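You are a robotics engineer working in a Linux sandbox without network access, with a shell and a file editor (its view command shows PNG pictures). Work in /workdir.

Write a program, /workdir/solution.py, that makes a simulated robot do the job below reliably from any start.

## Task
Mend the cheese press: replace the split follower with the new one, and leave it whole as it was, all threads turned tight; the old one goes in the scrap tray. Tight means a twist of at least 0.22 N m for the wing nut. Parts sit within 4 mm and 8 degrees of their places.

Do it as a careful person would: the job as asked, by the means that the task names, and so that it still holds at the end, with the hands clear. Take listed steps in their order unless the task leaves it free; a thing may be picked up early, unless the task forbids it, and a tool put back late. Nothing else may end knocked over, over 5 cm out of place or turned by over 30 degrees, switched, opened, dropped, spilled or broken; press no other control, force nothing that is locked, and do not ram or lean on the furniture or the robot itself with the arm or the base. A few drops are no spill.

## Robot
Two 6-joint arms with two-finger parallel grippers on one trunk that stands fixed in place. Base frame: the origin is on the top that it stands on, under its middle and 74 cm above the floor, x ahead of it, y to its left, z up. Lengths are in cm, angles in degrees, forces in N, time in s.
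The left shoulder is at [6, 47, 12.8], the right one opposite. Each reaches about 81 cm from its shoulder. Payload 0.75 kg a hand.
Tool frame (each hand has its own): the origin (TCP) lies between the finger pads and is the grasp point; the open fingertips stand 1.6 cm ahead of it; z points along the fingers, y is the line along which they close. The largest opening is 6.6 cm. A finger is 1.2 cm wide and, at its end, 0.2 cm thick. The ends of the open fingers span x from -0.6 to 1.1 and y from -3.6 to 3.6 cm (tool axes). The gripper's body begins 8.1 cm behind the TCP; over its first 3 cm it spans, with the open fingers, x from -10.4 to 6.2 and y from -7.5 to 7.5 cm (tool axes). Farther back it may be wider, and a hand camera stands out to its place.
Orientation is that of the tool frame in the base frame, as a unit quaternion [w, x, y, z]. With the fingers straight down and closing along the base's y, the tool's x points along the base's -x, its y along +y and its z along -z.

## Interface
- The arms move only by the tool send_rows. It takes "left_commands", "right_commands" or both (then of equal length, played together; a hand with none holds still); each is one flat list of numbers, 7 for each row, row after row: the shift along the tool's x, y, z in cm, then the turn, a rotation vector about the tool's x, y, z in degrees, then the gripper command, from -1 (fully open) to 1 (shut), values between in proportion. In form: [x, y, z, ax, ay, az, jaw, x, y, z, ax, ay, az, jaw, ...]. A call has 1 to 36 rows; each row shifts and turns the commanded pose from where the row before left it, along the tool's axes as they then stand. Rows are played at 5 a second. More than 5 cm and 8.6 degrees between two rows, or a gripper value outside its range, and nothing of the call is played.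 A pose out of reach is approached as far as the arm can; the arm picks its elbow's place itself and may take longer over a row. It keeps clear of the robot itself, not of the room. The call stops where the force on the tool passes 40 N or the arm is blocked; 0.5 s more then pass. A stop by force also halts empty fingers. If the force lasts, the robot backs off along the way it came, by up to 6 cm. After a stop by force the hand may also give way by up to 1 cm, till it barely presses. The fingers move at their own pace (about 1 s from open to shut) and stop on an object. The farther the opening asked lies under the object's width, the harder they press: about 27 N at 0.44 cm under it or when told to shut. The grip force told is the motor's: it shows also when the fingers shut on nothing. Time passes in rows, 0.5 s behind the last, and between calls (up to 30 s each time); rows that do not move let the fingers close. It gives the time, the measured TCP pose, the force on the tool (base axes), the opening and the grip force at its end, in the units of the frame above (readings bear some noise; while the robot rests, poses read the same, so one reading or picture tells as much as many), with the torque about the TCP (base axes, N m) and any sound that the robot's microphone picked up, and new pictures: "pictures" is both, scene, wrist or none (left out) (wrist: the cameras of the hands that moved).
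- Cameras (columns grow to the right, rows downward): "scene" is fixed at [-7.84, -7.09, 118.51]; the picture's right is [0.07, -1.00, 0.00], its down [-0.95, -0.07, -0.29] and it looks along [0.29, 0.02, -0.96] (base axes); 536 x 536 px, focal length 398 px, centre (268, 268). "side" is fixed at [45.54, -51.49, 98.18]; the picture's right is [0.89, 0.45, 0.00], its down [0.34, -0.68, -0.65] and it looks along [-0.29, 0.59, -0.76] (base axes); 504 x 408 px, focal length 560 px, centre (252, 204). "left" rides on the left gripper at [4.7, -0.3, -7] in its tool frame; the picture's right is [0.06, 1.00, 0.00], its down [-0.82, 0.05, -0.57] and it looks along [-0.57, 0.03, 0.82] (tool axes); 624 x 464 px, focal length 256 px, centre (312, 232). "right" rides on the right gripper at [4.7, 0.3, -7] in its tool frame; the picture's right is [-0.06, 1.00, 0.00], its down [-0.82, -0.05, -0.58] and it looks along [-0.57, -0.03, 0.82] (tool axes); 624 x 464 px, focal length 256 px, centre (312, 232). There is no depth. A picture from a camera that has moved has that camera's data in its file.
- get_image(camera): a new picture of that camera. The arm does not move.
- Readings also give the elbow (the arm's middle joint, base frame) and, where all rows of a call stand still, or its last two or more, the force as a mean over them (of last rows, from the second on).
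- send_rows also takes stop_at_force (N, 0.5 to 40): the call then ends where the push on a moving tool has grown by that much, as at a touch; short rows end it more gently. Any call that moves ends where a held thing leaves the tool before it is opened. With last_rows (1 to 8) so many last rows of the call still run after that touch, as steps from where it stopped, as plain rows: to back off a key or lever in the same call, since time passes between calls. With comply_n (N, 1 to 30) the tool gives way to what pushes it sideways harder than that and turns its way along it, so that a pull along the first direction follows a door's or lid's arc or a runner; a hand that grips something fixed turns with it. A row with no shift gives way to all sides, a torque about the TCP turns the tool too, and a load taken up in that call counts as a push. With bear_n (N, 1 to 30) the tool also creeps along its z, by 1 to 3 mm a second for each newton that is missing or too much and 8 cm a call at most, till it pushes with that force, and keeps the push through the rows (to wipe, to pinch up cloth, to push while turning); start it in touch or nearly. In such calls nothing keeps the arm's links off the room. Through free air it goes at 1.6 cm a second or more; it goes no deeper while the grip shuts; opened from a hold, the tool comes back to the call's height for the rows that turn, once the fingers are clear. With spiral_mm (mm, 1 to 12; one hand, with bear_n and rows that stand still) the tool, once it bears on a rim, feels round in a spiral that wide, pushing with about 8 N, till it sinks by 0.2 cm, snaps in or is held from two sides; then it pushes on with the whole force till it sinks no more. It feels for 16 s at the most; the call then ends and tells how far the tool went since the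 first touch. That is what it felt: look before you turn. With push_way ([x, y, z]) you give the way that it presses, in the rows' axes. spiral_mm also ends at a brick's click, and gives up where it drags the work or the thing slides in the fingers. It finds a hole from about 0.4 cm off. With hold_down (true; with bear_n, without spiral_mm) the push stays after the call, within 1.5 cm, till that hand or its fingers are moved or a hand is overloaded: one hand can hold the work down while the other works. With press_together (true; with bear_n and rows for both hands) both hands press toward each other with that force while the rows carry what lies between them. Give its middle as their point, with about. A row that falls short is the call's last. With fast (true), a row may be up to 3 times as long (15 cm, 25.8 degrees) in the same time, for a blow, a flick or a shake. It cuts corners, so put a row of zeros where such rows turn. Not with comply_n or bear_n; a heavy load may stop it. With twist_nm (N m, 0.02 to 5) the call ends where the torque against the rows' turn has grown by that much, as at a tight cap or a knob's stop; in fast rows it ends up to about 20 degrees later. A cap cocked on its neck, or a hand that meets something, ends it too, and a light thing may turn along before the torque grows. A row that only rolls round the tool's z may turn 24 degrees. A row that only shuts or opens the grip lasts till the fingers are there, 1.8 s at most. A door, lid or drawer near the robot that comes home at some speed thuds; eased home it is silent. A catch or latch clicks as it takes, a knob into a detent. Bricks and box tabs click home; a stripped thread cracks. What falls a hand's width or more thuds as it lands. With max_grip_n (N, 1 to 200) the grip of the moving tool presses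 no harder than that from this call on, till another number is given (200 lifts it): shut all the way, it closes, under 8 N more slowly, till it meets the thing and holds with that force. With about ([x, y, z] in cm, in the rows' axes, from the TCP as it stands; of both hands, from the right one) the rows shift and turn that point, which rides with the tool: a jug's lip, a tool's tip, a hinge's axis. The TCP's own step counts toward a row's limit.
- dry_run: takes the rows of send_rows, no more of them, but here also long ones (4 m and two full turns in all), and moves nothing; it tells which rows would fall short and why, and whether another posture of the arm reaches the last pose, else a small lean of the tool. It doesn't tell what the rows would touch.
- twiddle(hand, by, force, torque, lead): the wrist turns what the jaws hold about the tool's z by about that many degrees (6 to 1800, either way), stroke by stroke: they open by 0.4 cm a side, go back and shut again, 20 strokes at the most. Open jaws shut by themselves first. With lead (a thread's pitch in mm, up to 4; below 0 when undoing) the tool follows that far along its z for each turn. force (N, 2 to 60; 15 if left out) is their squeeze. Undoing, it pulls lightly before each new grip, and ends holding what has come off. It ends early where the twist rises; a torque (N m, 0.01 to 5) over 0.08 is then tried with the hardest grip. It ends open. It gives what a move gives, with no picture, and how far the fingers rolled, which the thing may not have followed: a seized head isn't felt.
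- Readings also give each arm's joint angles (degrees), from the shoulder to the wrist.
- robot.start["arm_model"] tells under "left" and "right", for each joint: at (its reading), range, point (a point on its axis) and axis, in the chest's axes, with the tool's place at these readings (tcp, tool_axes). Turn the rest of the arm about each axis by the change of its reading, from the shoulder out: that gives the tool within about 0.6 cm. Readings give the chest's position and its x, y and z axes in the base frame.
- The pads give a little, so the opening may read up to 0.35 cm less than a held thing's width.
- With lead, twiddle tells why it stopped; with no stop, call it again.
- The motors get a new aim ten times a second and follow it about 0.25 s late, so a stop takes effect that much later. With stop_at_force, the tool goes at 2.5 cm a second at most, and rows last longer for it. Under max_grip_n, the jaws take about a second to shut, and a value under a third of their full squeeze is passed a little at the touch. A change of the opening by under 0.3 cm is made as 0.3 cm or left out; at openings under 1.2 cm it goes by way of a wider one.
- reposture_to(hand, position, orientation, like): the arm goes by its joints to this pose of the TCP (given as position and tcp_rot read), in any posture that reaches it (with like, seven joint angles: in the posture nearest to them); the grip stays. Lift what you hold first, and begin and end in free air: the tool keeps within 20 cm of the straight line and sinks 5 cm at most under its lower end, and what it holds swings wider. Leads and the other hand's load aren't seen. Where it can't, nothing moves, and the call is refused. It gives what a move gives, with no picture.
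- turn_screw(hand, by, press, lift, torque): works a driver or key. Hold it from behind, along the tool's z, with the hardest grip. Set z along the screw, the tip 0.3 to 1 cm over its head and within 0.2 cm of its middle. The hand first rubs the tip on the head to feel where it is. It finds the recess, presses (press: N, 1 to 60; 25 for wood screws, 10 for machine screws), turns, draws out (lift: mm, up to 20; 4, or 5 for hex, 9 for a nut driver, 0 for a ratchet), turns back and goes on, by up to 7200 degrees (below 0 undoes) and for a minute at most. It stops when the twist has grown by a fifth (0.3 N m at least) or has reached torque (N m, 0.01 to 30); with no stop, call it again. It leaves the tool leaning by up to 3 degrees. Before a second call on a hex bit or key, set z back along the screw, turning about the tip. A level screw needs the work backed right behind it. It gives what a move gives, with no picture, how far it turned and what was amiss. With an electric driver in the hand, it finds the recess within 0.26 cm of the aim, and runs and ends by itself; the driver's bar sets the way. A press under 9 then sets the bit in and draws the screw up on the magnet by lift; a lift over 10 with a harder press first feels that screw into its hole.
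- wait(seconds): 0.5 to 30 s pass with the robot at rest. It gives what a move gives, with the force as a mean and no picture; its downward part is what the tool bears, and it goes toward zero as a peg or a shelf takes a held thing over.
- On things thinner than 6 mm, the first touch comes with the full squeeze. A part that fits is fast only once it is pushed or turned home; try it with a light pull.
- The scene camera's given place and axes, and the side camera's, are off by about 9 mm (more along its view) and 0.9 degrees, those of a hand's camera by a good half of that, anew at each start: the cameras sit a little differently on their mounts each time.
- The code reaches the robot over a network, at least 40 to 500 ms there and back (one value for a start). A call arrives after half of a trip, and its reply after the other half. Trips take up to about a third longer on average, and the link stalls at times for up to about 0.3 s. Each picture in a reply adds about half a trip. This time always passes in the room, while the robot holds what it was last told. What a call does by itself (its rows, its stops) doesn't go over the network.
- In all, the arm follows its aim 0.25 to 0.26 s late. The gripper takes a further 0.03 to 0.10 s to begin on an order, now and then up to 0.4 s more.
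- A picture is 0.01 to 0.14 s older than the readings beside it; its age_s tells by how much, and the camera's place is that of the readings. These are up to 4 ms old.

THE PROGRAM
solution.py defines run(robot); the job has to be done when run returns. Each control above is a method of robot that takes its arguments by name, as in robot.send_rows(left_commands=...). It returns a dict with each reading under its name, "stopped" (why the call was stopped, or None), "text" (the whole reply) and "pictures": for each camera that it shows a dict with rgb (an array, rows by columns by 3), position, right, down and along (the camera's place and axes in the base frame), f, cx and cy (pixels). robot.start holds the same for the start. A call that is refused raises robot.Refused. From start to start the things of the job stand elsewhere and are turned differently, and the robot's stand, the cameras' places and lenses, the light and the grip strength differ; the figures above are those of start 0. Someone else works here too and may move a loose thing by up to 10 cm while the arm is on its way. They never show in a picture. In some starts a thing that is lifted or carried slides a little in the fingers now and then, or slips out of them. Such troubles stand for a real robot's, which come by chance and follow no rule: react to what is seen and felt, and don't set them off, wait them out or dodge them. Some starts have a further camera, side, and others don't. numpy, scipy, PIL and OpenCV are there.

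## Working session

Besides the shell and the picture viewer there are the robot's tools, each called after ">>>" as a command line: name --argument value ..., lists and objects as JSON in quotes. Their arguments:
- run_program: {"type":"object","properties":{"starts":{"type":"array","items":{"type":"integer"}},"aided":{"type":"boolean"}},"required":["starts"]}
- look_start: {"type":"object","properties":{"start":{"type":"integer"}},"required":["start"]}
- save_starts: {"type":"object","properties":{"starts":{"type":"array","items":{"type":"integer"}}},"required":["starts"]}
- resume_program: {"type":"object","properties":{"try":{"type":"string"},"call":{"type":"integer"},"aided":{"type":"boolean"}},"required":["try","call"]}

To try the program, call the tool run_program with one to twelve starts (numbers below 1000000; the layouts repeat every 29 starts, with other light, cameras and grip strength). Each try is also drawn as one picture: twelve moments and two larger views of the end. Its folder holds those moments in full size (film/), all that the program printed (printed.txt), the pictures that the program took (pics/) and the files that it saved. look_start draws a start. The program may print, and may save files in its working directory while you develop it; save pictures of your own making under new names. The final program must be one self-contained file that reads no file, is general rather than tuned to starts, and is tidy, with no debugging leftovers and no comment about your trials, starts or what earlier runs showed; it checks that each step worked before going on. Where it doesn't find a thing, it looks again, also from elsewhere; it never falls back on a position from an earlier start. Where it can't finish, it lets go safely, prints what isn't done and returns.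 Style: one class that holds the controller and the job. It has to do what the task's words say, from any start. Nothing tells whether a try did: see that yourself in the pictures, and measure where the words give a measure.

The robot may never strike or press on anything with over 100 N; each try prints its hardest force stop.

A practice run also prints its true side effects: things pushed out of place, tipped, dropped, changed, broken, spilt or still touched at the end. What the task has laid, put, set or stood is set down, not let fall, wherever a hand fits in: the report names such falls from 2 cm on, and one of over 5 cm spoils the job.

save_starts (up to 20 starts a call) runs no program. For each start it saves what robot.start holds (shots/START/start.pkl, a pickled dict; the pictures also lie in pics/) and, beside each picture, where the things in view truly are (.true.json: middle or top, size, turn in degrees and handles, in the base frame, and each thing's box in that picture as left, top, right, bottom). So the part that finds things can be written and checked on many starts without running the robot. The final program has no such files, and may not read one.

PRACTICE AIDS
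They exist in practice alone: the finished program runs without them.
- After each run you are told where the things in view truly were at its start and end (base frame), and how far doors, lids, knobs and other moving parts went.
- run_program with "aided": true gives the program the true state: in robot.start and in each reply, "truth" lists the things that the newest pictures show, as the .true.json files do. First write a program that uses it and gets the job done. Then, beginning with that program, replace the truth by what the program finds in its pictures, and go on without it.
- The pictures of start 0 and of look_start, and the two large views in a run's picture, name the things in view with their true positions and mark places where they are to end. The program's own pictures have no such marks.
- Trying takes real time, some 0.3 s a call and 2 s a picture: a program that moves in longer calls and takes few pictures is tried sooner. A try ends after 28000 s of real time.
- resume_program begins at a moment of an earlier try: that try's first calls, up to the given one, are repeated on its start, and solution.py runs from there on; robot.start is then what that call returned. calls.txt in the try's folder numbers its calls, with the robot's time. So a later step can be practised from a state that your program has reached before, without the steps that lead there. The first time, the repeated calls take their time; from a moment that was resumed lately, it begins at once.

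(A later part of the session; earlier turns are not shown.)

```bash
cd /workdir/src; cat a_head.py b_model.py
```

```text
"""Mend the cheese press: swap its split follower for the new one.

The wing nuts, the bar and the pusher block are set down on the table, the
split follower goes into the scrap tray, and the press is built up again round
the new one.

Arms, cameras and parts form one model with a common Kalman filter. Each picture
corrects it: the model's outlines are fitted to the edges seen. That yields the
parts' places, how they sit in the fingers, and the errors of the arms' joints
and the cameras' mounts. Lengths are in cm; poses are 4 x 4 matrices.
"""
import itertools
import operator
from collections import defaultdict, namedtuple
from contextlib import suppress
from functools import lru_cache, partial
from types import SimpleNamespace

import cv2
import numpy as np
from scipy import ndimage
from scipy.spatial import ConvexHull
from scipy.spatial.transform import Rotation

DEG = np.pi / 180
inv = np.linalg.inv
norm = np.linalg.norm
first = operator.itemgetter(0)

# The robot.
HANDS = ("left", "right")
JOINTS = [0, 1, 3, 4, 5, 6]  # which of the seven readings are real joints
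STICTION = np.array([0.15, 0.6, 0.36, 0.14, 0.16, 0.17]) * DEG  # how far each joint trails its aim
JOINT_ERROR = np.array([0.8, 0.6, 0.8, 2.5, 2.5, 2.5]) * DEG
ROLL_LIMIT = 172.0
FULL_OPENING = 6.6
FINGERTIP = np.array([0.42, 0.0, 1.62])  # middle of the fingertips in the tool frame
LINK_LENGTH, LINK_RADIUS = 30.3, 3.0  # upper arm and forearm
HAND_LENGTH = 20.0  # wrist to TCP
WRIST_REACH = 58.6  # shoulder to wrist with the elbow still bent
HAND_OUTLINE = np.array([(x, side * y, z) for side in (1, -1) for x, y, z in (
    (6.2, 1, -7), (3, 4, -6), (3, 7.5, -6), (-3, 7.5, -6), (-3, 4, -6), (-7, 2.2, -8), (-10.6, 2.2, -8))])
HAND_CORE = np.array([(0, y, -9) for y in (-4.5, -1.5, 1.5, 4.5)] + [(3.2, 0, -10), (-4, 0, -11), (-7.6, 0, -11)])
FINGER_OUTLINE = np.array([(0.4, side * y, z) for side in (1, -1) for y, z in ((4, 0.4), (6, -3))])
FINGERS_DOWN = np.diag([-1.0, 1.0, -1.0, 1.0])
REST = np.array([24.0, 0.0, 19.0])  # an idle hand's place, from its shoulder
MAST_FOOT, MAST_LEAN, MAST_RADIUS = (0, 0, 8.3), (0, -20 * DEG, 0), 2.2  # the trunk's camera mast
SHOULDER_RADIUS = 10.7  # a hand can't come nearer to the column under a shoulder
CONTACT_FORCE = 14.0  # N; more than the joints' friction feigns

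# The way of working.
ATTEMPTS = 6  # at each step of the job
BOARD_HEIGHTS, BOARD_DEPTH = (12, 27), 10  # allowed for the leaning leaflet, at its foot and this far behind that
FRINGE = 4  # how far what is mapped as clutter may reach over free table
CIRCLE = range(0, 360, 15)  # the headings considered
LEANS = (0, 7, 14, 21, 31, -14, -31)  # of the hand, to reach farther or to keep off something
SWING, BANK = 31, 38  # how far the hand leans to right a toppled block, and the bar
OVERVIEW, CLOSE_UP = 28, 13  # the fingertips' height when looking over the table, and at a part
QUARTERS = [(22, 22), (22, -22), (-12, 22), (-12, -22)]  # of the table, searched one by one

# The press. Its x runs along the bar; a part's origin is the middle of its foot.
NUTS = ("first nut", "second nut")
FOLLOWERS = ("split follower", "new follower")
SEATS = {
    "pan": (0, 0, 3.0), "mould": (0, 0, 3.4), "split follower": (0, 0, 9.0),
    "new follower": (0, 0, 9.0), "block": (0, 0, 10.2), "bar": (0, 0, 15.2),
    "first nut": (10, 0, 17.0), "second nut": (-10, 0, 17.0),
}
TOLERANCE = 0.4  # how far a part may sit from its place
STUD_TOP = 18.5
TRAY_FLOOR = 0.4
THREAD_PITCH, THREAD_TURNS = 0.125, 6.0
TIGHT_TORQUE, JAM_TORQUE = 0.36, 0.9  # N m

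# Colours (RGB) in a picture exposed for the table top.
COLOURS = {
    "table": (200, 140, 85), "pale": (285, 240, 170), "wood": (232, 162, 92),
    "white": (280, 258, 228), "steel": (215, 198, 170), "dark": (100, 80, 60),
    "hole": (95, 62, 38), "brass": (160, 112, 40), "red": (205, 62, 52),
    "black": (38, 34, 30), "grey": (172, 133, 96), "beech": (265, 190, 112),
}
SHADES = np.array([0.0, -0.24, -0.75])  # log brightness of a top, a flank and a bore
CHANNELS = np.array([[0.4, 0.4, 0.4], [4, -4, 0], [0, 3, -3]], np.float32).T  # brightness and two hues
SEEN, FOUND, SURE = 0.3, 0.42, 0.6  # shares of an outline that a picture has to show

# A thing in a picture: the share of its outline that was found, its place, and the whole model for that.
Match = namedtuple("Match", "share point model")
Hold = namedtuple("Hold", "hand heading lean tilts cost")


class Setback(Exception):
    """A step went wrong in a way that another go may put right."""


class Unfinished(Exception):
    """The job can't be completed."""


# --------------------------------------------------------------------- poses

def rigid(shift=(0, 0, 0), turn=(0, 0, 0)):
    pose = np.eye(4)
    pose[:3, :3] = cv2.Rodrigues(np.array(turn, float))[0]
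    pose[:3, 3] = shift
    return pose


def upright(point, yaw=0.0):
    return rigid(point, (0, 0, yaw * DEG))


def tipped(angle, height):
    return rigid((0, 0, height), (angle * DEG, 0, 0))


def carry(pose, points):
    return np.asarray(points, float) @ pose[:3, :3].T + pose[:3, 3]


def unit(vectors):
    return vectors / (norm(vectors, axis=-1, keepdims=True) + 1e-12)


def wrap(angle, period=360.0):
    return (angle + period / 2) % period - period / 2


def bearing(vector):
    return np.arctan2(vector[1], vector[0]) / DEG


def yaw_of(pose):
    return bearing(pose[:2, 0])


def tilt_of(pose):
    return np.arccos(np.clip(pose[2, 2], -1, 1)) / DEG


def turn_of(pose):
    return Rotation.from_matrix(pose[:3, :3]).as_rotvec()


def adjoint(pose):
    """Maps a small shift and turn in the pose's own axes to a twist in the base frame."""
    axes = pose[:3, :3]
    return np.block([[axes, np.cross(pose[:3, 3], axes.T).T], [np.zeros((3, 3)), axes]])


def spread(shift, turn):
    """Standard deviations of a pose, from cm and degrees (one number or three each)."""
    return np.r_[np.broadcast_to(shift, 3), np.broadcast_to(turn, 3) * DEG]


def lattice(*axes):
    return np.stack(np.meshgrid(*axes, indexing="ij"), -1).reshape(-1, len(axes)).astype(float)


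def steps(extent, step):
    """Evenly spaced values from -extent to extent."""
    return np.arange(-int(extent / step), int(extent / step) + 1) * step


def shortfall(value, wanted):
    return np.maximum(wanted - value, 0)


def raised(pose, height):
    return rigid((0, 0, height)) @ pose


def stance(point, heading, lean=0.0, bank=0.0):
    """The tool's pose with the fingertips at a point, its camera looking along `heading`."""
    return upright(point, heading) @ rigid(turn=(bank * DEG, -lean * DEG, 0)) @ FINGERS_DOWN @ rigid(-FINGERTIP)


def to_polar(shoulder, pose):
    """A tool's pose as radius, azimuth, height, roll and two angles of tilt."""
    offset = pose[:2, 3] - shoulder[:2]
    local = inv(upright(pose[:3, 3], bearing(offset))) @ pose @ FINGERS_DOWN
    tilt = unit(np.cross((0, 0, 1), local[:3, 2])) * tilt_of(local)
    return np.r_[norm(offset), bearing(offset), pose[2, 3], yaw_of(rigid(turn=-tilt * DEG) @ local), tilt[:2]]


def from_polar(shoulder, polar):
    radius, azimuth, height, roll, *tilt = polar
    return (upright((*shoulder[:2], 0), azimuth) @ rigid((radius, 0, height), np.r_[tilt, 0] * DEG)
            @ upright((0, 0, 0), roll) @ FINGERS_DOWN)


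MAP_CORNER, MAP_SHAPE = np.array([-40, -67, 0]), (105, 135, 50)  # the workspace, in cells of 1 cm
MAP_POINTS = MAP_CORNER + lattice(range(MAP_SHAPE[0]), range(MAP_SHAPE[1]), [0])


def look_up(chart, points):
    """A flat or solid map's values at these points."""
    cells = np.moveaxis(points - MAP_CORNER, -1, 0)[:chart.ndim]
    return ndimage.map_coordinates(chart, cells, order=1, mode="nearest")


# -------------------------------------------------------------------- solids

def prism(colour, corners, traced=True):
    """A convex solid. Only the outlines of traced solids are sought in pictures."""
    corners = np.array(corners, float)
    planes = np.unique(ConvexHull(corners).equations.round(6), axis=0)
    on = abs(corners @ planes[:, :3].T + planes[:, 3]) < 1e-4
    lines = [(corners[i], corners[j]) for i, j in itertools.combinations(range(len(corners)), 2)
             if (on[i] & on[j]).sum() > 1]
    return SimpleNamespace(colour=colour, traced=traced, planes=planes, lines=lines)


def box(colour, x, y, z, traced=True):
    return prism(colour, lattice(x, y, z), traced)


def drum(colour, radius, z, bore=0.0, at=(0, 0), traced=True):
    """An upright cylinder or tube."""
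    return SimpleNamespace(colour=colour, traced=traced, planes=None, radius=radius, bore=bore,
                           z=np.array(z, float), at=np.array(at, float))


def finger_solids(opening):
    end = [(0.94, 0, 1.62), (-0.1, 0, 1.62), (0.94, 0.05, 1.62), (-0.1, 0.05, 1.62)]
    waist = [(1.48, 0.18, -1), (-0.9, 0.18, -1), (1.48, 1.1, -1), (-0.9, 1.1, -1)]
    root = [(2.6, 0.3, -5), (-2.3, 0.3, -5), (3.1, 4.5, -5), (-2.3, 4.5, -5)]
    return [prism("black", [(x, side * (opening / 2 + y), z) for x, y, z in corners], traced)
            for side in (1, -1) for corners, traced in ((end + waist, True), (waist + root, False))]


WING = [(0.62, 0.5), (0.62, 1.25), (1.5, 2.35), (1.85, 2.5), (2.2, 2.15), (2.1, 1.5), (1.3, 0.65)]
NUT = [drum("brass", 0.9, (0, 1.2), 0.43)] + [
    prism("brass", [(side * x, y, z) for x, z in WING for y in (-0.2, 0.2)]) for side in (1, -1)]
SOLIDS = {
    "mast": [drum("black", MAST_RADIUS, (0, 60), traced=False), drum("black", 7, (53, 63), at=(6, 0), traced=False)],
    "stand": [drum("black", 4.8, (0, 8), traced=False)]
    + [drum("black", radius, (0, height), at=(6, y), traced=False)
       for radius, height in ((10.5, 1), (7.5, 8), (5, 17)) for y in (47, -47)]
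    + [box("black", (-14.5, 6), (y - 5.5, y + 5.5), (0, 7), traced=False) for y in (47, -47)],
    "tray": [box("red", (-7.7, 7.7), (-7.7, 7.7), (0, TRAY_FLOOR), traced=False)]
    + [box("red", *sides, (0, 2.5)) for wall in ((-7.95, -7.7), (7.7, 7.95))
       for sides in itertools.permutations((wall, (-7.4, 7.4)))],
    "base": [box("pale", (-12.5, 12.5), (-8, 8), (0, 2.9))]
    + [drum("hole", 0.35, (3, 3.9), at=at) for at in lattice((-5.07, 5.07), (-5.07, 5.07))]
    + [drum("steel", 0.4, (3, STUD_TOP - 0.08), at=(x, 0)) for x in (-10, 10)],
    "pan": [drum("steel", 6.6, (0, 1.6), 6.2), drum("dark", 6.2, (0, 0.4), traced=False)],
    "mould": [drum("white", 5.6, (0, 8), 5.2), drum("dark", 5.2, (0, 5.5), traced=False),
              drum("pale", 4.9, (0, 5.6), traced=False)],
    "split follower": [drum("grey", 5, (0, 1.2)), drum("grey", 1, (1.2, 3.1), traced=False)],
    "new follower": [drum("pale", 5, (0, 1.2)), drum("pale", 1, (1.2, 3.1), traced=False)],
    "block": [drum("wood", 2.42, (0.15, 4.97)), drum("hole", 1.2, (0.13, 0.16))],
    "bar": [box("beech", (-12.2, 12.2), (-1.59, 1.59), (0, 1.8))]
    + [drum("hole", 0.6, (1.79, 1.81), at=(x, 0)) for x in (-10, 10)],
    "first nut": NUT,
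    "second nut": NUT,
}

# How the parts are handled. tips: the fingertips' height over the foot; width: what they grip;
# opening: how wide they come; entry: the height at which the foot enters the press.
# After a fall, a part may lean across and along its length by its tilts, or lie in a toppled pose.
PARTS = {
    **dict.fromkeys(NUTS, SimpleNamespace(
        length=4.4, breadth=1.8, height=2.5, round=False, tips=0.3, width=1.8, opening=4.4,
        entry=STUD_TOP, tilts=None, toppled=[])),
    **dict.fromkeys(FOLLOWERS, SimpleNamespace(
        length=10, breadth=10, height=3.1, round=True, tips=1.6, width=2.0, opening=5.0,
        entry=11.4, tilts=(10, 10), toppled=[])),
    "bar": SimpleNamespace(
        length=24.4, breadth=3.2, height=1.8, round=False, tips=0.35, width=3.2, opening=5.6,
        entry=STUD_TOP, tilts=(0.02, 6), toppled=[tipped(90, 1.6)]),
    "block": SimpleNamespace(
        length=4.8, breadth=4.8, height=5.0, round=True, tips=3.0, width=4.8, opening=FULL_OPENING,
        entry=12.1, tilts=None, toppled=[tipped(90, 2.42), tipped(179.5, 5)]),
}
LENGTHS = {"base": 25, "tray": 16, **{name: part.length for name, part in PARTS.items()}}
SYMMETRIES = {"tray": 90, **dict.fromkeys(("base", "bar", *NUTS), 180)}  # the rest are round
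TONES = np.log(np.array(list(COLOURS.values())) + 15.0)


def strike(solid, origin, ways, up):
    """Where rays first meet a solid: the distance, and the face as an index into SHADES."""
    if solid.planes is not None:
        facing = ways @ solid.planes[:, :3].T + 1e-12
        cuts = -(solid.planes[:, :3] @ origin + solid.planes[:, 3]) / facing
        entries = np.where(facing < 0, cuts, -np.inf)
        near, far = entries.max(1), np.where(facing > 0, cuts, np.inf).min(1)
        face = (solid.planes[entries.argmax(1), :3] @ up < 0.6).astype(int)
    else:
        offset = origin[:2] - solid.at
        flat = (ways[:, :2] ** 2).sum(1) + 1e-12
        middle = -ways[:, :2] @ offset / flat
        outer, inner = (np.sqrt(np.maximum(middle ** 2 - (offset @ offset - r * r) / flat, 0))
                        for r in (solid.radius, solid.bore))
        ends = (solid.z[:, None] - origin[2]) / (ways[:, 2] + 1e-12)
        near, far = np.maximum(ends.min(0), middle - outer), np.minimum(ends.max(0), middle + outer)
        in_bore = abs(near - middle) < inner
        face = np.where(in_bore, 2, (near == ends.min(0)) == (abs(up[2]) < 0.6))
        near = np.where(in_bore, middle + inner, near)
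    return np.where((near < far) & (near > 0), near, np.inf), face


def outline(solid, eye, spacing):
    """Points and tangents on a solid's edges and flanks, `spacing` radians apart as seen from `eye`."""
    points, tangents = [], []
    if solid.planes is not None:
        lines = solid.lines
    else:
        lines = []
        offset = eye[:2] - solid.at
        if norm(offset) > solid.radius:
            for side in (1, -1):
                angle = bearing(offset) * DEG + side * np.arccos(solid.radius / norm(offset))
                foot = solid.at + solid.radius * np.array([np.cos(angle), np.sin(angle)])
                lines.append([np.r_[foot, z] for z in solid.z])
        for radius, z in zip((solid.radius, solid.radius, solid.bore), solid.z[[0, 1, 1]]):
            if radius:
                count = np.clip(2 * np.pi * radius / spacing / norm(np.r_[offset, eye[2] - z]), 8, 90)
                angle = np.linspace(0, 2 * np.pi, int(count), endpoint=False)
                cos, sin = np.cos(angle), np.sin(angle)
                points.append(np.c_[solid.at + radius * np.c_[cos, sin], np.full_like(cos, z)])
                tangents.append(np.c_[-sin, cos, np.zeros_like(cos)])
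    for a, b in lines:
        count = int(np.clip(norm(unit(b - eye) - unit(a - eye)) / spacing, 1, 40))
        points.append(a + (np.arange(count)[:, None] + 0.5) / count * (b - a))
        tangents.append(np.tile(unit(b - a), (count, 1)))
    return np.vstack(points), np.vstack(tangents)


# ------------------------------------------------------------------ pictures

def camera_pose(picture):
    axes = np.array([picture["right"], picture["down"], picture["along"]]).T
    return rigid(picture["position"], Rotation.from_matrix(axes).as_rotvec())


def make_view(camera, picture):
    image = cv2.GaussianBlur(np.asarray(picture["rgb"], np.float32), (0, 0), 0.8) + 15
    return SimpleNamespace(eye=camera + " eye", image=image, tones=np.log(image), focal=picture["f"],
                           centre=np.array([picture["cx"], picture["cy"]]) - 0.5,
                           size=np.array(image.shape[1::-1]))


def sample(image, pixels):
    """The image's colours at an (n, m, 2) array of pixels."""
    return cv2.remap(image, pixels.astype(np.float32), None, cv2.INTER_LINEAR,
                     borderMode=cv2.BORDER_REPLICATE)


def morph(mask, change, size):
    return cv2.morphologyEx(mask, change, np.ones((size, size), np.uint8))


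def inside(view, pixels, margin=4):
    return ((pixels > margin) & (pixels < view.size - 1 - margin)).all(-1)


def subset(edges, keep):
    return SimpleNamespace(**{key: value[keep] for key, value in vars(edges).items()})


def nearest_edges(view, edges, reach):
    """Seeks across each outline point, within its `reach` in pixels, the step in colour that
    the model expects. Returns the distances in pixels and weights, 0 where there is none."""
    along = steps(reach.max() + 2.5, 0.5)
    line = np.sqrt(sample(view.image, edges.pixel[:, None] + along[:, None] * edges.normal[:, None]))
    change = 2 * (line[:, 4:] - line[:, :-4]) / line.mean(1, keepdims=True)
    rise = np.maximum(*((change * unit(edges.step + side * edges.light)[:, None]).sum(2) for side in (1, -1)))
    along, before, peak, after = along[3:-3], rise[:, :-2], rise[:, 1:-1], rise[:, 2:]
    expected, hue = 0.5 * norm(edges.step, axis=1)[:, None], 0.6 * (edges.step @ CHANNELS[:, 1:])[:, None]
    misfit = norm(2 * np.log(line[:, 6:] / line[:, :-6]) @ CHANNELS[:, 1:] - hue, axis=2)
    found = (peak >= before) & (peak >= after) & (peak > 0.03 + 0.12 * expected) & (abs(along) < reach[:, None])
    doubt = (along / reach[:, None]) ** 2 + (misfit / (0.1 + 0.6 * norm(hue, axis=2))) ** 2
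    best = np.arange(len(reach)), (found * np.minimum(peak, 1.5 * expected) * np.exp(-doubt)).argmax(1)
    curve = np.maximum(2 * peak[best] - before[best] - after[best], 1e-6)
    distance = along[best[1]] + 0.25 * (after[best] - before[best]) / curve
    return np.where(found[best], distance, 0), found[best] * np.minimum(peak[best] / 0.3, 1)


def likeness(view, edges, pixels, gap):
    """How well the picture shows the outline at each of many places (n, points, 2), up to 1."""
    ahead = sample(view.tones, pixels + gap * edges.normal)
    behind = sample(view.tones, pixels - gap * edges.normal)
    seen, expected = (ahead - behind) @ CHANNELS, edges.step @ CHANNELS
    agreement = 2 * (seen * expected).sum(2) / ((seen ** 2).sum(2) + (expected ** 2).sum(1))
    return (np.maximum(agreement, 0) ** 2 * inside(view, pixels)).mean(1)


class PressMender:
    """The controller and the job."""

    def __init__(self, robot):
        self.robot = robot
        start = robot.start
        chest = np.eye(4)
        chest[:3, :3], chest[:3, 3] = np.array(start["chest axes"]).T, start["chest position"]
        self.arms = {hand: self.describe_arm(start["arm_model"][hand], chest) for hand in HANDS}
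        names = [hand + tail for hand in HANDS for tail in (" arm", "", " eye")] + ["scene eye", *SOLIDS]
        self.nodes = {name: SimpleNamespace(parent=None, local=np.eye(4), solids=[],
                                            slot=slice(6 * i, 6 * i + 6))
                      for i, name in enumerate(names)}
        self.covariance = 1e-10 * np.eye(6 * len(names))
        self.table = np.zeros(MAP_SHAPE[:2], bool)
        self.clutter = np.zeros(MAP_SHAPE[:2])  # how high unknown things may stand
        self.spots = {}  # places on the table kept free for parts
        self.lost = set()  # things that have to be found again
        self.fallen = set()  # parts that fell and haven't been picked up since
        self.hand = HANDS[0]  # the one that moved last
        self.targets = []  # where to put the held part, in the order to be tried
        self.misses = []  # grasps that have failed on the part to be taken
        self.turns = dict.fromkeys(NUTS, 0.0)  # how far each nut is backed off
        self.read(start)
        self.place("stand", None, np.eye(4), spread(0.01, 0.01))
        self.place("mast", "stand", rigid(MAST_FOOT, MAST_LEAN), spread(0.01, 0.01))
        self.place("scene eye", None, camera_pose(start["pictures"]["scene"]), spread((1, 1, 2), 0.8))
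        for hand in HANDS:
            mount = inv(self.pose(hand + " arm")) @ camera_pose(start["pictures"][hand])
            self.loosen(hand + " arm", JOINT_ERROR)
            self.place(hand, hand + " arm", np.eye(4), spread(0.08, 0.2))
            self.place(hand + " eye", hand, mount, spread(0.6, 0.35))

    # ------------------------------------------------------------ kinematics

    @staticmethod
    def describe_arm(model, chest):
        tool = rigid(model["tcp"], Rotation.from_matrix(np.array(model["tool_axes"]).T).as_rotvec())
        points = carry(chest, np.array(model["point"])[JOINTS])
        rest = np.array(model["at"])[JOINTS] * DEG
        return SimpleNamespace(
            points=points, axes=unit(np.array(model["axis"])[JOINTS] @ chest[:3, :3].T), rest=rest,
            tool=chest @ tool, shoulder=points[1], angles=rest, errors=np.zeros(6), lag=np.zeros(6),
            jaw=-1.0, opening=FULL_OPENING, force=np.zeros(3))

    def forward(self, hand, angles):
        """The tool's pose at these joint angles, and each joint's twist in the base frame."""
        arm = self.arms[hand]
        pose, axes, points = np.eye(4), [], []
        for axis, point, angle in zip(arm.axes, arm.points, angles - arm.rest):
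            axes.append(pose[:3, :3] @ axis)
            points.append(carry(pose, point))
            joint = rigid(turn=axis * angle)
            joint[:3, 3] = point - joint[:3, :3] @ point
            pose = pose @ joint
        return pose @ arm.tool, np.c_[np.cross(points, axes), axes].T

    def inverse(self, hand, goal, angles):
        """The joint angles near `angles` that give the tool this pose."""
        for _ in range(12):
            pose, twists = self.forward(hand, angles)
            gap = inv(pose) @ goal
            change = np.linalg.lstsq(twists, adjoint(pose) @ np.r_[gap[:3, 3], turn_of(gap)], rcond=1e-5)[0]
            angles = angles + np.clip(change, -0.2, 0.2)
            if abs(change).max() < 1e-4:
                break
        return angles

    def read(self, reply):
        for hand, arm in self.arms.items():
            w, x, y, z = reply[hand + "_tcp_rot"]
            pose = rigid(reply[hand + "_position"], Rotation.from_quat([x, y, z, w]).as_rotvec())
            angles = np.array(reply[hand + "_joint angles"])[JOINTS] * DEG
            angles = (angles + self.inverse(hand, pose, angles)) / 2
            # What the joint errors don't explain holds only near the posture where it was seen.
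            kept = np.exp(-norm((angles - arm.angles) / np.array([25, 25, 25, 25, 25, 90]) / DEG))
            tool = self.nodes[hand]
            tool.local = rigid(kept * tool.local[:3, 3], kept * turn_of(tool.local))
            self.covariance[tool.slot] *= kept
            self.covariance[:, tool.slot] *= kept
            self.loosen(hand, np.sqrt(1 - kept ** 2) * spread(0.08, 0.2))
            self.loosen(hand + " arm", np.sqrt(1 - kept ** 2) * JOINT_ERROR / 25)
            arm.lag = arm.lag + arm.angles - angles
            arm.angles, arm.opening = angles, reply[hand + "_gripper_width"]
            arm.force = np.array(reply[hand + "_wrist_force"])
        return reply

    # ------------------------------------------------------------- the model

    def pose(self, name):
        """Where a hand, camera or part truly is, as far as known."""
        if name is None:
            return np.eye(4)
        if name.endswith(" arm"):
            arm = self.arms[name.split()[0]]
            return self.forward(name.split()[0], arm.angles + arm.errors)[0]
        return self.pose(self.nodes[name].parent) @ self.nodes[name].local

    def position(self, name):
        return self.pose(name)[:3, 3]

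    def sensitivity(self, name):
        """A node's twist in the base frame for a change in each of the filter's states."""
        if name is None:
            return np.zeros((6, len(self.covariance)))
        node = self.nodes[name]
        twists = self.sensitivity(node.parent)
        if name.endswith(" arm"):
            arm = self.arms[name.split()[0]]
            twists[:, node.slot] = self.forward(name.split()[0], arm.angles + arm.errors)[1]
        else:
            twists[:, node.slot] = adjoint(self.pose(name))
        return twists

    def family(self, name):
        """A node and all that rides on it."""
        return [name] + [member for child, node in self.nodes.items() if node.parent == name
                         for member in self.family(child)]

    def loosen(self, name, deviations):
        """Adds to a node's uncertainty; for things, along their length, across it and upward."""
        slot, pose = self.nodes[name].slot, self.pose(name) if name in SOLIDS else np.eye(4)
        axes = np.kron(np.eye(2), (upright((0, 0, 0), -yaw_of(pose)) @ pose)[:3, :3])
        self.covariance[slot, slot] += axes.T @ np.diag(deviations ** 2) @ axes

    def place(self, name, parent, local, deviations):
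        """Sets a node anew, forgetting what was known of it."""
        node = self.nodes[name]
        node.parent, node.local, node.solids = parent, local, SOLIDS.get(name, [])
        self.covariance[node.slot] = self.covariance[:, node.slot] = 0
        self.loosen(name, deviations)

    def hand_on(self, name, parent, deviations):
        """Lets a part ride on another parent from where it now is."""
        node, pose = self.nodes[name], self.pose(name)
        change = np.eye(len(self.covariance))
        change[node.slot] = inv(adjoint(pose)) @ (self.sensitivity(name) - self.sensitivity(parent))
        self.covariance = change @ self.covariance @ change.T
        node.parent, node.local = parent, inv(self.pose(parent)) @ pose
        self.loosen(name, deviations)

    def correct(self, change):
        for name, node in self.nodes.items():
            if name.endswith(" arm"):
                arm = self.arms[name.split()[0]]
                arm.errors = arm.errors + change[node.slot]
            else:
                node.local = node.local @ rigid(change[node.slot][:3], change[node.slot][3:])

    def assume(self, name, local, deviations):
        """Tells the filter how a part must sit on its parent, and how strictly in each direction."""
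        node = self.nodes[name]
        gap = inv(node.local) @ local
        gain = self.covariance[:, node.slot] @ inv(self.covariance[node.slot, node.slot] + np.diag(deviations ** 2))
        self.correct(gain @ np.r_[gap[:3, 3], turn_of(gap)])
        self.covariance = self.covariance - gain @ self.covariance[node.slot]

    def snapshot(self):
        return ([vars(item).copy() for item in (*self.nodes.values(), *self.arms.values())],
                self.covariance.copy())

    def restore(self, snapshot):
        for item, fields in zip((*self.nodes.values(), *self.arms.values()), snapshot[0]):
            vars(item).update(fields)
        self.covariance = snapshot[1].copy()
```

```bash
cd /workdir/src; cat c_see.py
```

```text
    # ---------------------------------------------------------------- seeing

    def picture(self, camera):
        for hand in HANDS:
            self.nodes[hand].solids = finger_solids(self.arms[hand].opening) if hand == camera else []
        return make_view(camera, self.robot.get_image(camera=camera)["pictures"][camera])

    def project(self, view, points):
        seen = carry(inv(self.pose(view.eye)), points)
        return seen[..., :2] / np.maximum(seen[..., 2:], 1e-3) * view.focal + view.centre

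    def rays(self, view, pixels):
        return unit(np.c_[(pixels - view.centre) / view.focal, np.ones(len(pixels))]
                    @ self.pose(view.eye)[:3, :3].T)

    def render(self, view, pixels, names):
        """The distance and tone that the model shows at these pixels; the table lies behind all."""
        eye, ways = self.position(view.eye), self.rays(view, pixels)
        depth, tone = np.full(len(ways), np.inf), np.tile(TONES[0], (len(ways), 1))
        for name in names:
            back = inv(self.pose(name))
            for solid in self.nodes[name].solids:
                distance, face = strike(solid, carry(back, eye), ways @ back[:3, :3].T, back[:3, 2])
                nearer = distance < depth
                depth[nearer] = distance[nearer]
                shade = SHADES[face[nearer], None] * (solid.colour not in ("black", "brass", "red"))
                tone[nearer] = TONES[list(COLOURS).index(solid.colour)] + shade
        return depth, tone

    def edges(self, view, names, hiding=None, spacing=4):
        """The points of these things' outlines that a view should show."""
        eye = self.position(view.eye)
        points, tangents, owners = [np.zeros((0, 3))], [np.zeros((0, 3))], []
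        for name in names:
            pose = self.pose(name)
            for solid in self.nodes[name].solids:
                if solid.traced:
                    point, tangent = outline(solid, carry(inv(pose), eye), spacing / view.focal)
                    points.append(carry(pose, point))
                    tangents.append(tangent @ pose[:3, :3].T)
                    owners += [name] * len(point)
        point, tangent = np.vstack(points), np.vstack(tangents)
        pixel = self.project(view, point)
        normal = unit(self.project(view, point + 0.01 * tangent) - pixel) @ [[0, 1], [-1, 0]]
        edges = SimpleNamespace(point=point, across=np.cross(tangent, point - eye), pixel=pixel, normal=normal,
                                owner=np.array(owners, str))
        edges = subset(edges, inside(view, pixel))
        probes = np.vstack([edges.pixel + side * edges.normal for side in (0, 1.5, -1.5)])
        depth, tone = self.render(view, probes, hiding or list(self.nodes))
        count = len(edges.pixel)
        edges.step = tone[count:2 * count] - tone[2 * count:]
        shiny = np.isin(edges.owner, (*NUTS, "tray"))[:, None]  # these may look dark or bright
        edges.step -= 0.9 * shiny * edges.step.mean(1, keepdims=True)
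        edges.light = np.where(shiny, 0.1, 0.3)  # what light and shade may add to a step
        shown = depth[:count] > norm(edges.point - eye, axis=1) - 0.01
        return subset(edges, shown & (norm(edges.step, axis=1) > 0.15))

    def slopes(self, view, edges):
        """How far each outline point moves across itself, in pixels, for a change in each state."""
        eye = self.pose(view.eye)
        seen = carry(inv(eye), edges.point)
        across = edges.normal * view.focal / seen[:, 2:]
        gradient = np.c_[across, -(across * seen[:, :2]).sum(1) / seen[:, 2]] @ eye[:3, :3].T
        per_twist = np.c_[gradient, np.cross(edges.point, gradient)]
        slopes = -per_twist @ self.sensitivity(view.eye)
        for name in set(edges.owner):
            own = edges.owner == name
            slopes[own] += per_twist[own] @ self.sensitivity(name)
        return slopes

    def fit(self, view, names=None):
        """Corrects the model by a picture. Returns the share of each thing's outline that was found."""
        names, shares = names or list(self.nodes), defaultdict(float)
        prior, total = inv(self.covariance), np.zeros(len(self.covariance))
        small = [name for name in self.lost if LENGTHS[name] < 6]  # a search has put these within a few pixels
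        for limit in (14, 8, 5, 3, 3):
            edges = self.edges(view, names)
            if not len(edges.point):
                return shares
            slopes, limits = self.slopes(view, edges), np.where(np.isin(edges.owner, small), min(limit, 4), limit)
            reach = np.clip(3 * np.sqrt(((slopes @ self.covariance) * slopes).sum(1)), 3, limits)
            distance, strength = nearest_edges(view, edges, reach)
            miss = distance
            for scale in np.geomspace(1, 0.22, 6):
                weighted = slopes.T * (strength / 4 / (1 + (miss / (scale * reach)) ** 2) ** 2)
                information = weighted @ slopes + prior
                change = np.linalg.solve(information, weighted @ distance - prior @ total)
                miss = distance - slopes @ change
            self.correct(change)
            total += change
        covariance = inv(information)
        self.covariance = (covariance + covariance.T) / 2
        found = (strength > 0) & (abs(miss) < 1.5)
        for name in map(str, set(edges.owner)):
            own = np.isin(edges.owner, self.family(name))
            shares[name] = self.share(view, name, subset(edges, own), found[own])
        return shares

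    def share(self, view, name, edges, found):
        """How much of a thing's outline was found: of the edges across its length or of those
        along it, whichever is less. Things count for little if their colours are wrong; the fingers
        may be seen against anything."""
        if name in self.fallen:  # an edge that other things account for says little
            others = [other for other in self.nodes if other != name]
            offsets = self.edges(view, others, others).pixel[:, None] - edges.pixel
            shared = (abs((offsets * edges.normal).sum(2)) < 1.5) & (norm(offsets, axis=2) < 5)
            found = found * np.where(shared.any(0), 0.4, 1)
        contrast = np.minimum(norm(edges.step, axis=1, keepdims=True), 0.8)
        weights = contrast * unit(edges.across @ self.pose(name)[:3, :2]) ** 2
        overall = (found @ weights).sum() / (weights.sum() + 2)
        return min(*(found @ weights + 1.5 * overall) / (weights.sum(0) + 1.5),
                   1 if name in HANDS else 2.2 * likeness(view, edges, edges.pixel[None], 2.5)[0])

    def lock_on(self, view, names, moves):
        """Tries many rigid moves of an outline, and lets the filter account for the best one."""
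        edges = self.edges(view, names, spacing=10)
        if len(edges.point) < 10:
            return
        pixels = self.project(view, np.array([carry(move, edges.point) for move in moves]))
        distance = ((pixels[likeness(view, edges, pixels, 3).argmax()] - edges.pixel) * edges.normal).sum(1)
        slopes = self.slopes(view, edges)
        self.correct(np.linalg.solve(slopes.T @ slopes + 100 * inv(self.covariance), slopes.T @ distance))

    def supported(self, name):
        """Whether a part can lie where the model has it: borne up round its middle, and not inside anything."""
        pose, heights, rim = self.pose(name), self.heights(name, FRINGE), self.footprint(name)
        points = carry(pose, np.vstack([rim, rim + (0, 0, PARTS[name].height)]))
        floor, props = (look_up(change(heights, 3), points) for change in (ndimage.grey_erosion, ndimage.grey_dilation))
        levers = (points - points.mean(0))[points[:, 2] < props + 0.7] @ unit(lattice(*[steps(1, 1)] * 2, [0])).T
        return (points[:, 2] > floor - 0.7).all() and (levers > -1).any(0).all()

    def match(self, view, name):
        """Fits the model, and tells how well a thing shows: not at all, if its place is unsure or can't be."""
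        share, slot = self.fit(view)[name], self.nodes[name].slot
        likely = self.covariance[slot, slot].trace() < 25 and (name not in self.fallen or self.supported(name))
        return Match(share * likely, self.position(name), self.snapshot())

    def search(self, view, name, poses, shifts, deviations, hiding=None):
        """Tries a thing in each of these poses with each of these shifts, and fits the model from
        the likeliest ones. Returns the best match."""
        node, before, scores, matches = self.nodes[name], self.snapshot(), [], []
        back, step = inv(self.pose(node.parent)), norm(np.diff(shifts, axis=0), axis=1).min()
        gap = max(0.7 * step * view.focal / norm(poses[0][:3, 3] - self.position(view.eye)), 2.5)
        for pose in poses:
            self.place(name, node.parent, back @ pose, deviations)
            edges = self.edges(view, self.family(name), hiding, spacing=6)
            edges = subset(edges, slice(None, None, len(edges.point) // 90 + 1))
            pixels = self.project(view, edges.point + shifts[:, None])
            scores.append(likeness(view, edges, pixels, gap) if len(edges.point) > 5 else np.zeros(len(shifts)))
        scores = np.array(scores) * (1 - 0.15 * norm(shifts, axis=1) / norm(shifts, axis=1).max())
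        for _ in range(6):
            i, j = np.unravel_index(scores.argmax(), scores.shape)
            scores[:, norm(shifts - shifts[j], axis=1) < 4 * step] = 0
            self.place(name, node.parent, back @ rigid(shifts[j]) @ poses[i], deviations)
            matches.append(self.match(view, name))
            self.restore(before)
        return max(matches, key=first)

    def refit(self, view, name):
        """Fits the model with more play for one thing."""
        self.loosen(name, spread((0.3, 0.3, 0.01), (0.05, 0.05, 50 / LENGTHS[name])))
        return self.match(view, name)

    def search_nearby(self, view, name):
        """Searches for a thing that may have shifted a little where it stands, or slid in the fingers."""
        pose, parent = self.pose(name), self.nodes[name].parent
        pivot, turns = rigid(pose[:3, 3]), steps(10, 1) * (40 / LENGTHS[name]) if name in SYMMETRIES else [0]
        if parent in HANDS:
            shifts, deviations = lattice([0], [0], steps(1.5, 0.15)), spread((0.15, 0.15, 0.4), (1, 1, 6))
            if name == "bar":
                pivot = self.pose(parent) @ rigid(FINGERTIP - (0, 0, 0.6), (90 * DEG, 0, 0))
        else:
            shifts, deviations = lattice(steps(2, 0.2), steps(2, 0.2), [0]), spread((1, 1, 0.03), (0.1, 0.1, 8))
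        poses = [pivot @ upright((0, 0, 0), turn) @ inv(pivot) @ pose for turn in turns]
        return self.search(view, name, poses, shifts, deviations)

    def find(self, view, name, point, extent):
        """Seeks a thing up to `extent` from a point. One that fell may lie on others or across their rims,
        lean, or have toppled."""
        before, fallen, yaw = self.snapshot(), name in self.fallen, yaw_of(self.pose(name))
        heights, span, level = self.heights(name, FRINGE), steps(extent, min(LENGTHS[name] / 12.5, 0.8)), (0.02, 0.02)
        floors, rims = ndimage.grey_opening(heights, 3), ndimage.grey_closing(heights, int(LENGTHS[name]) + 2)
        guesses = [(np.eye(4), level, floors)]
        if fallen:
            guesses += [(pose, level, floors) for pose in PARTS[name].toppled]
        if fallen and PARTS[name].tilts:
            guesses += [(np.eye(4), PARTS[name].tilts, floors),
                        (np.eye(4), level, np.where(rims > floors + 1, rims, STUD_TOP))]
        twins = [self.position(nut) for nut in NUTS if nut != name]
        matches, self.nodes[name].parent = [Match(0, point, before)], None
        for number, (pose, tilts, support) in enumerate(guesses):
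            places = (*point[:2], 0) + lattice(span, span, [0])
            places[:, 2] = look_up(support, places.round())
            places = places[inside(view, self.project(view, places)) & (places[:, 2] < (STUD_TOP if fallen else 1))
                            & ((norm(places[:, None] - twins, axis=2) > 3).all(1) | (name not in NUTS))]
            if len(places) < 10:
                continue
            middle, period = np.median(places, 0), SYMMETRIES.get(name, 0) if abs(pose[2, 2]) > 0.9 else 360
            poses = [upright(middle, yaw + turn) @ pose for turn in steps(period / 2, 7.5 if LENGTHS[name] > 6 else 15)]
            match = self.search(view, name, poses, places - middle, spread((10, 10, max(tilts) / 8), (*tilts, 10)),
                                self.family(name))
            doubt = 0.15 if name == "bar" and number else 0  # any long edge may pass for a toppled bar
            matches.append(match._replace(share=match.share - doubt))
        self.restore(before)
        return max(matches, key=first)

    def recognise(self, view, names):
        """Brings the model up to date by a picture. Returns those of the things that it doesn't show."""
        for name in ("base", "tray", *PARTS):
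            if self.nodes[name].parent is None:
                self.loosen(name, spread((0.1, 0.1, 0.001), (0.001, 0.001, 0.4)))
            elif self.nodes[name].parent in HANDS:
                self.loosen(name, spread((0.03, 0.03, 0.15), (0.5, 0.5, 20 / LENGTHS[name])))
        if self.held(self.hand):  # a load may nudge what lies loose in the press
            for name in ("mould", "new follower"):
                self.loosen(name, spread((0.06, 0.06, 0.001), 0.001))
        before = self.snapshot()
        shares, model = self.fit(view), self.snapshot()
        weakest = min(names, key=lambda name: shares[name])
        held = self.nodes[weakest].parent in HANDS
        for enough, remedy in ((SURE, self.refit), (SURE if held else FOUND, self.search_nearby)):
            if shares[weakest] < enough:
                self.restore(before)
                share, _, other = remedy(view, weakest)
                if share > max(shares[weakest] + 0.1, FOUND):
                    shares[weakest], model = share, other
        missing = [name for name in names if shares[name] < SEEN]
        self.restore(before if missing else model)
        return missing

    def sight(self, hand, *names):
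        """Takes a picture, and makes sure that it shows these things where they should be."""
        missing = self.recognise(self.picture(hand), names)
        self.lost = self.lost.difference(names).union(missing)
        if missing:
            raise Setback(f"the {missing[0]} isn't seen where it should be")
```

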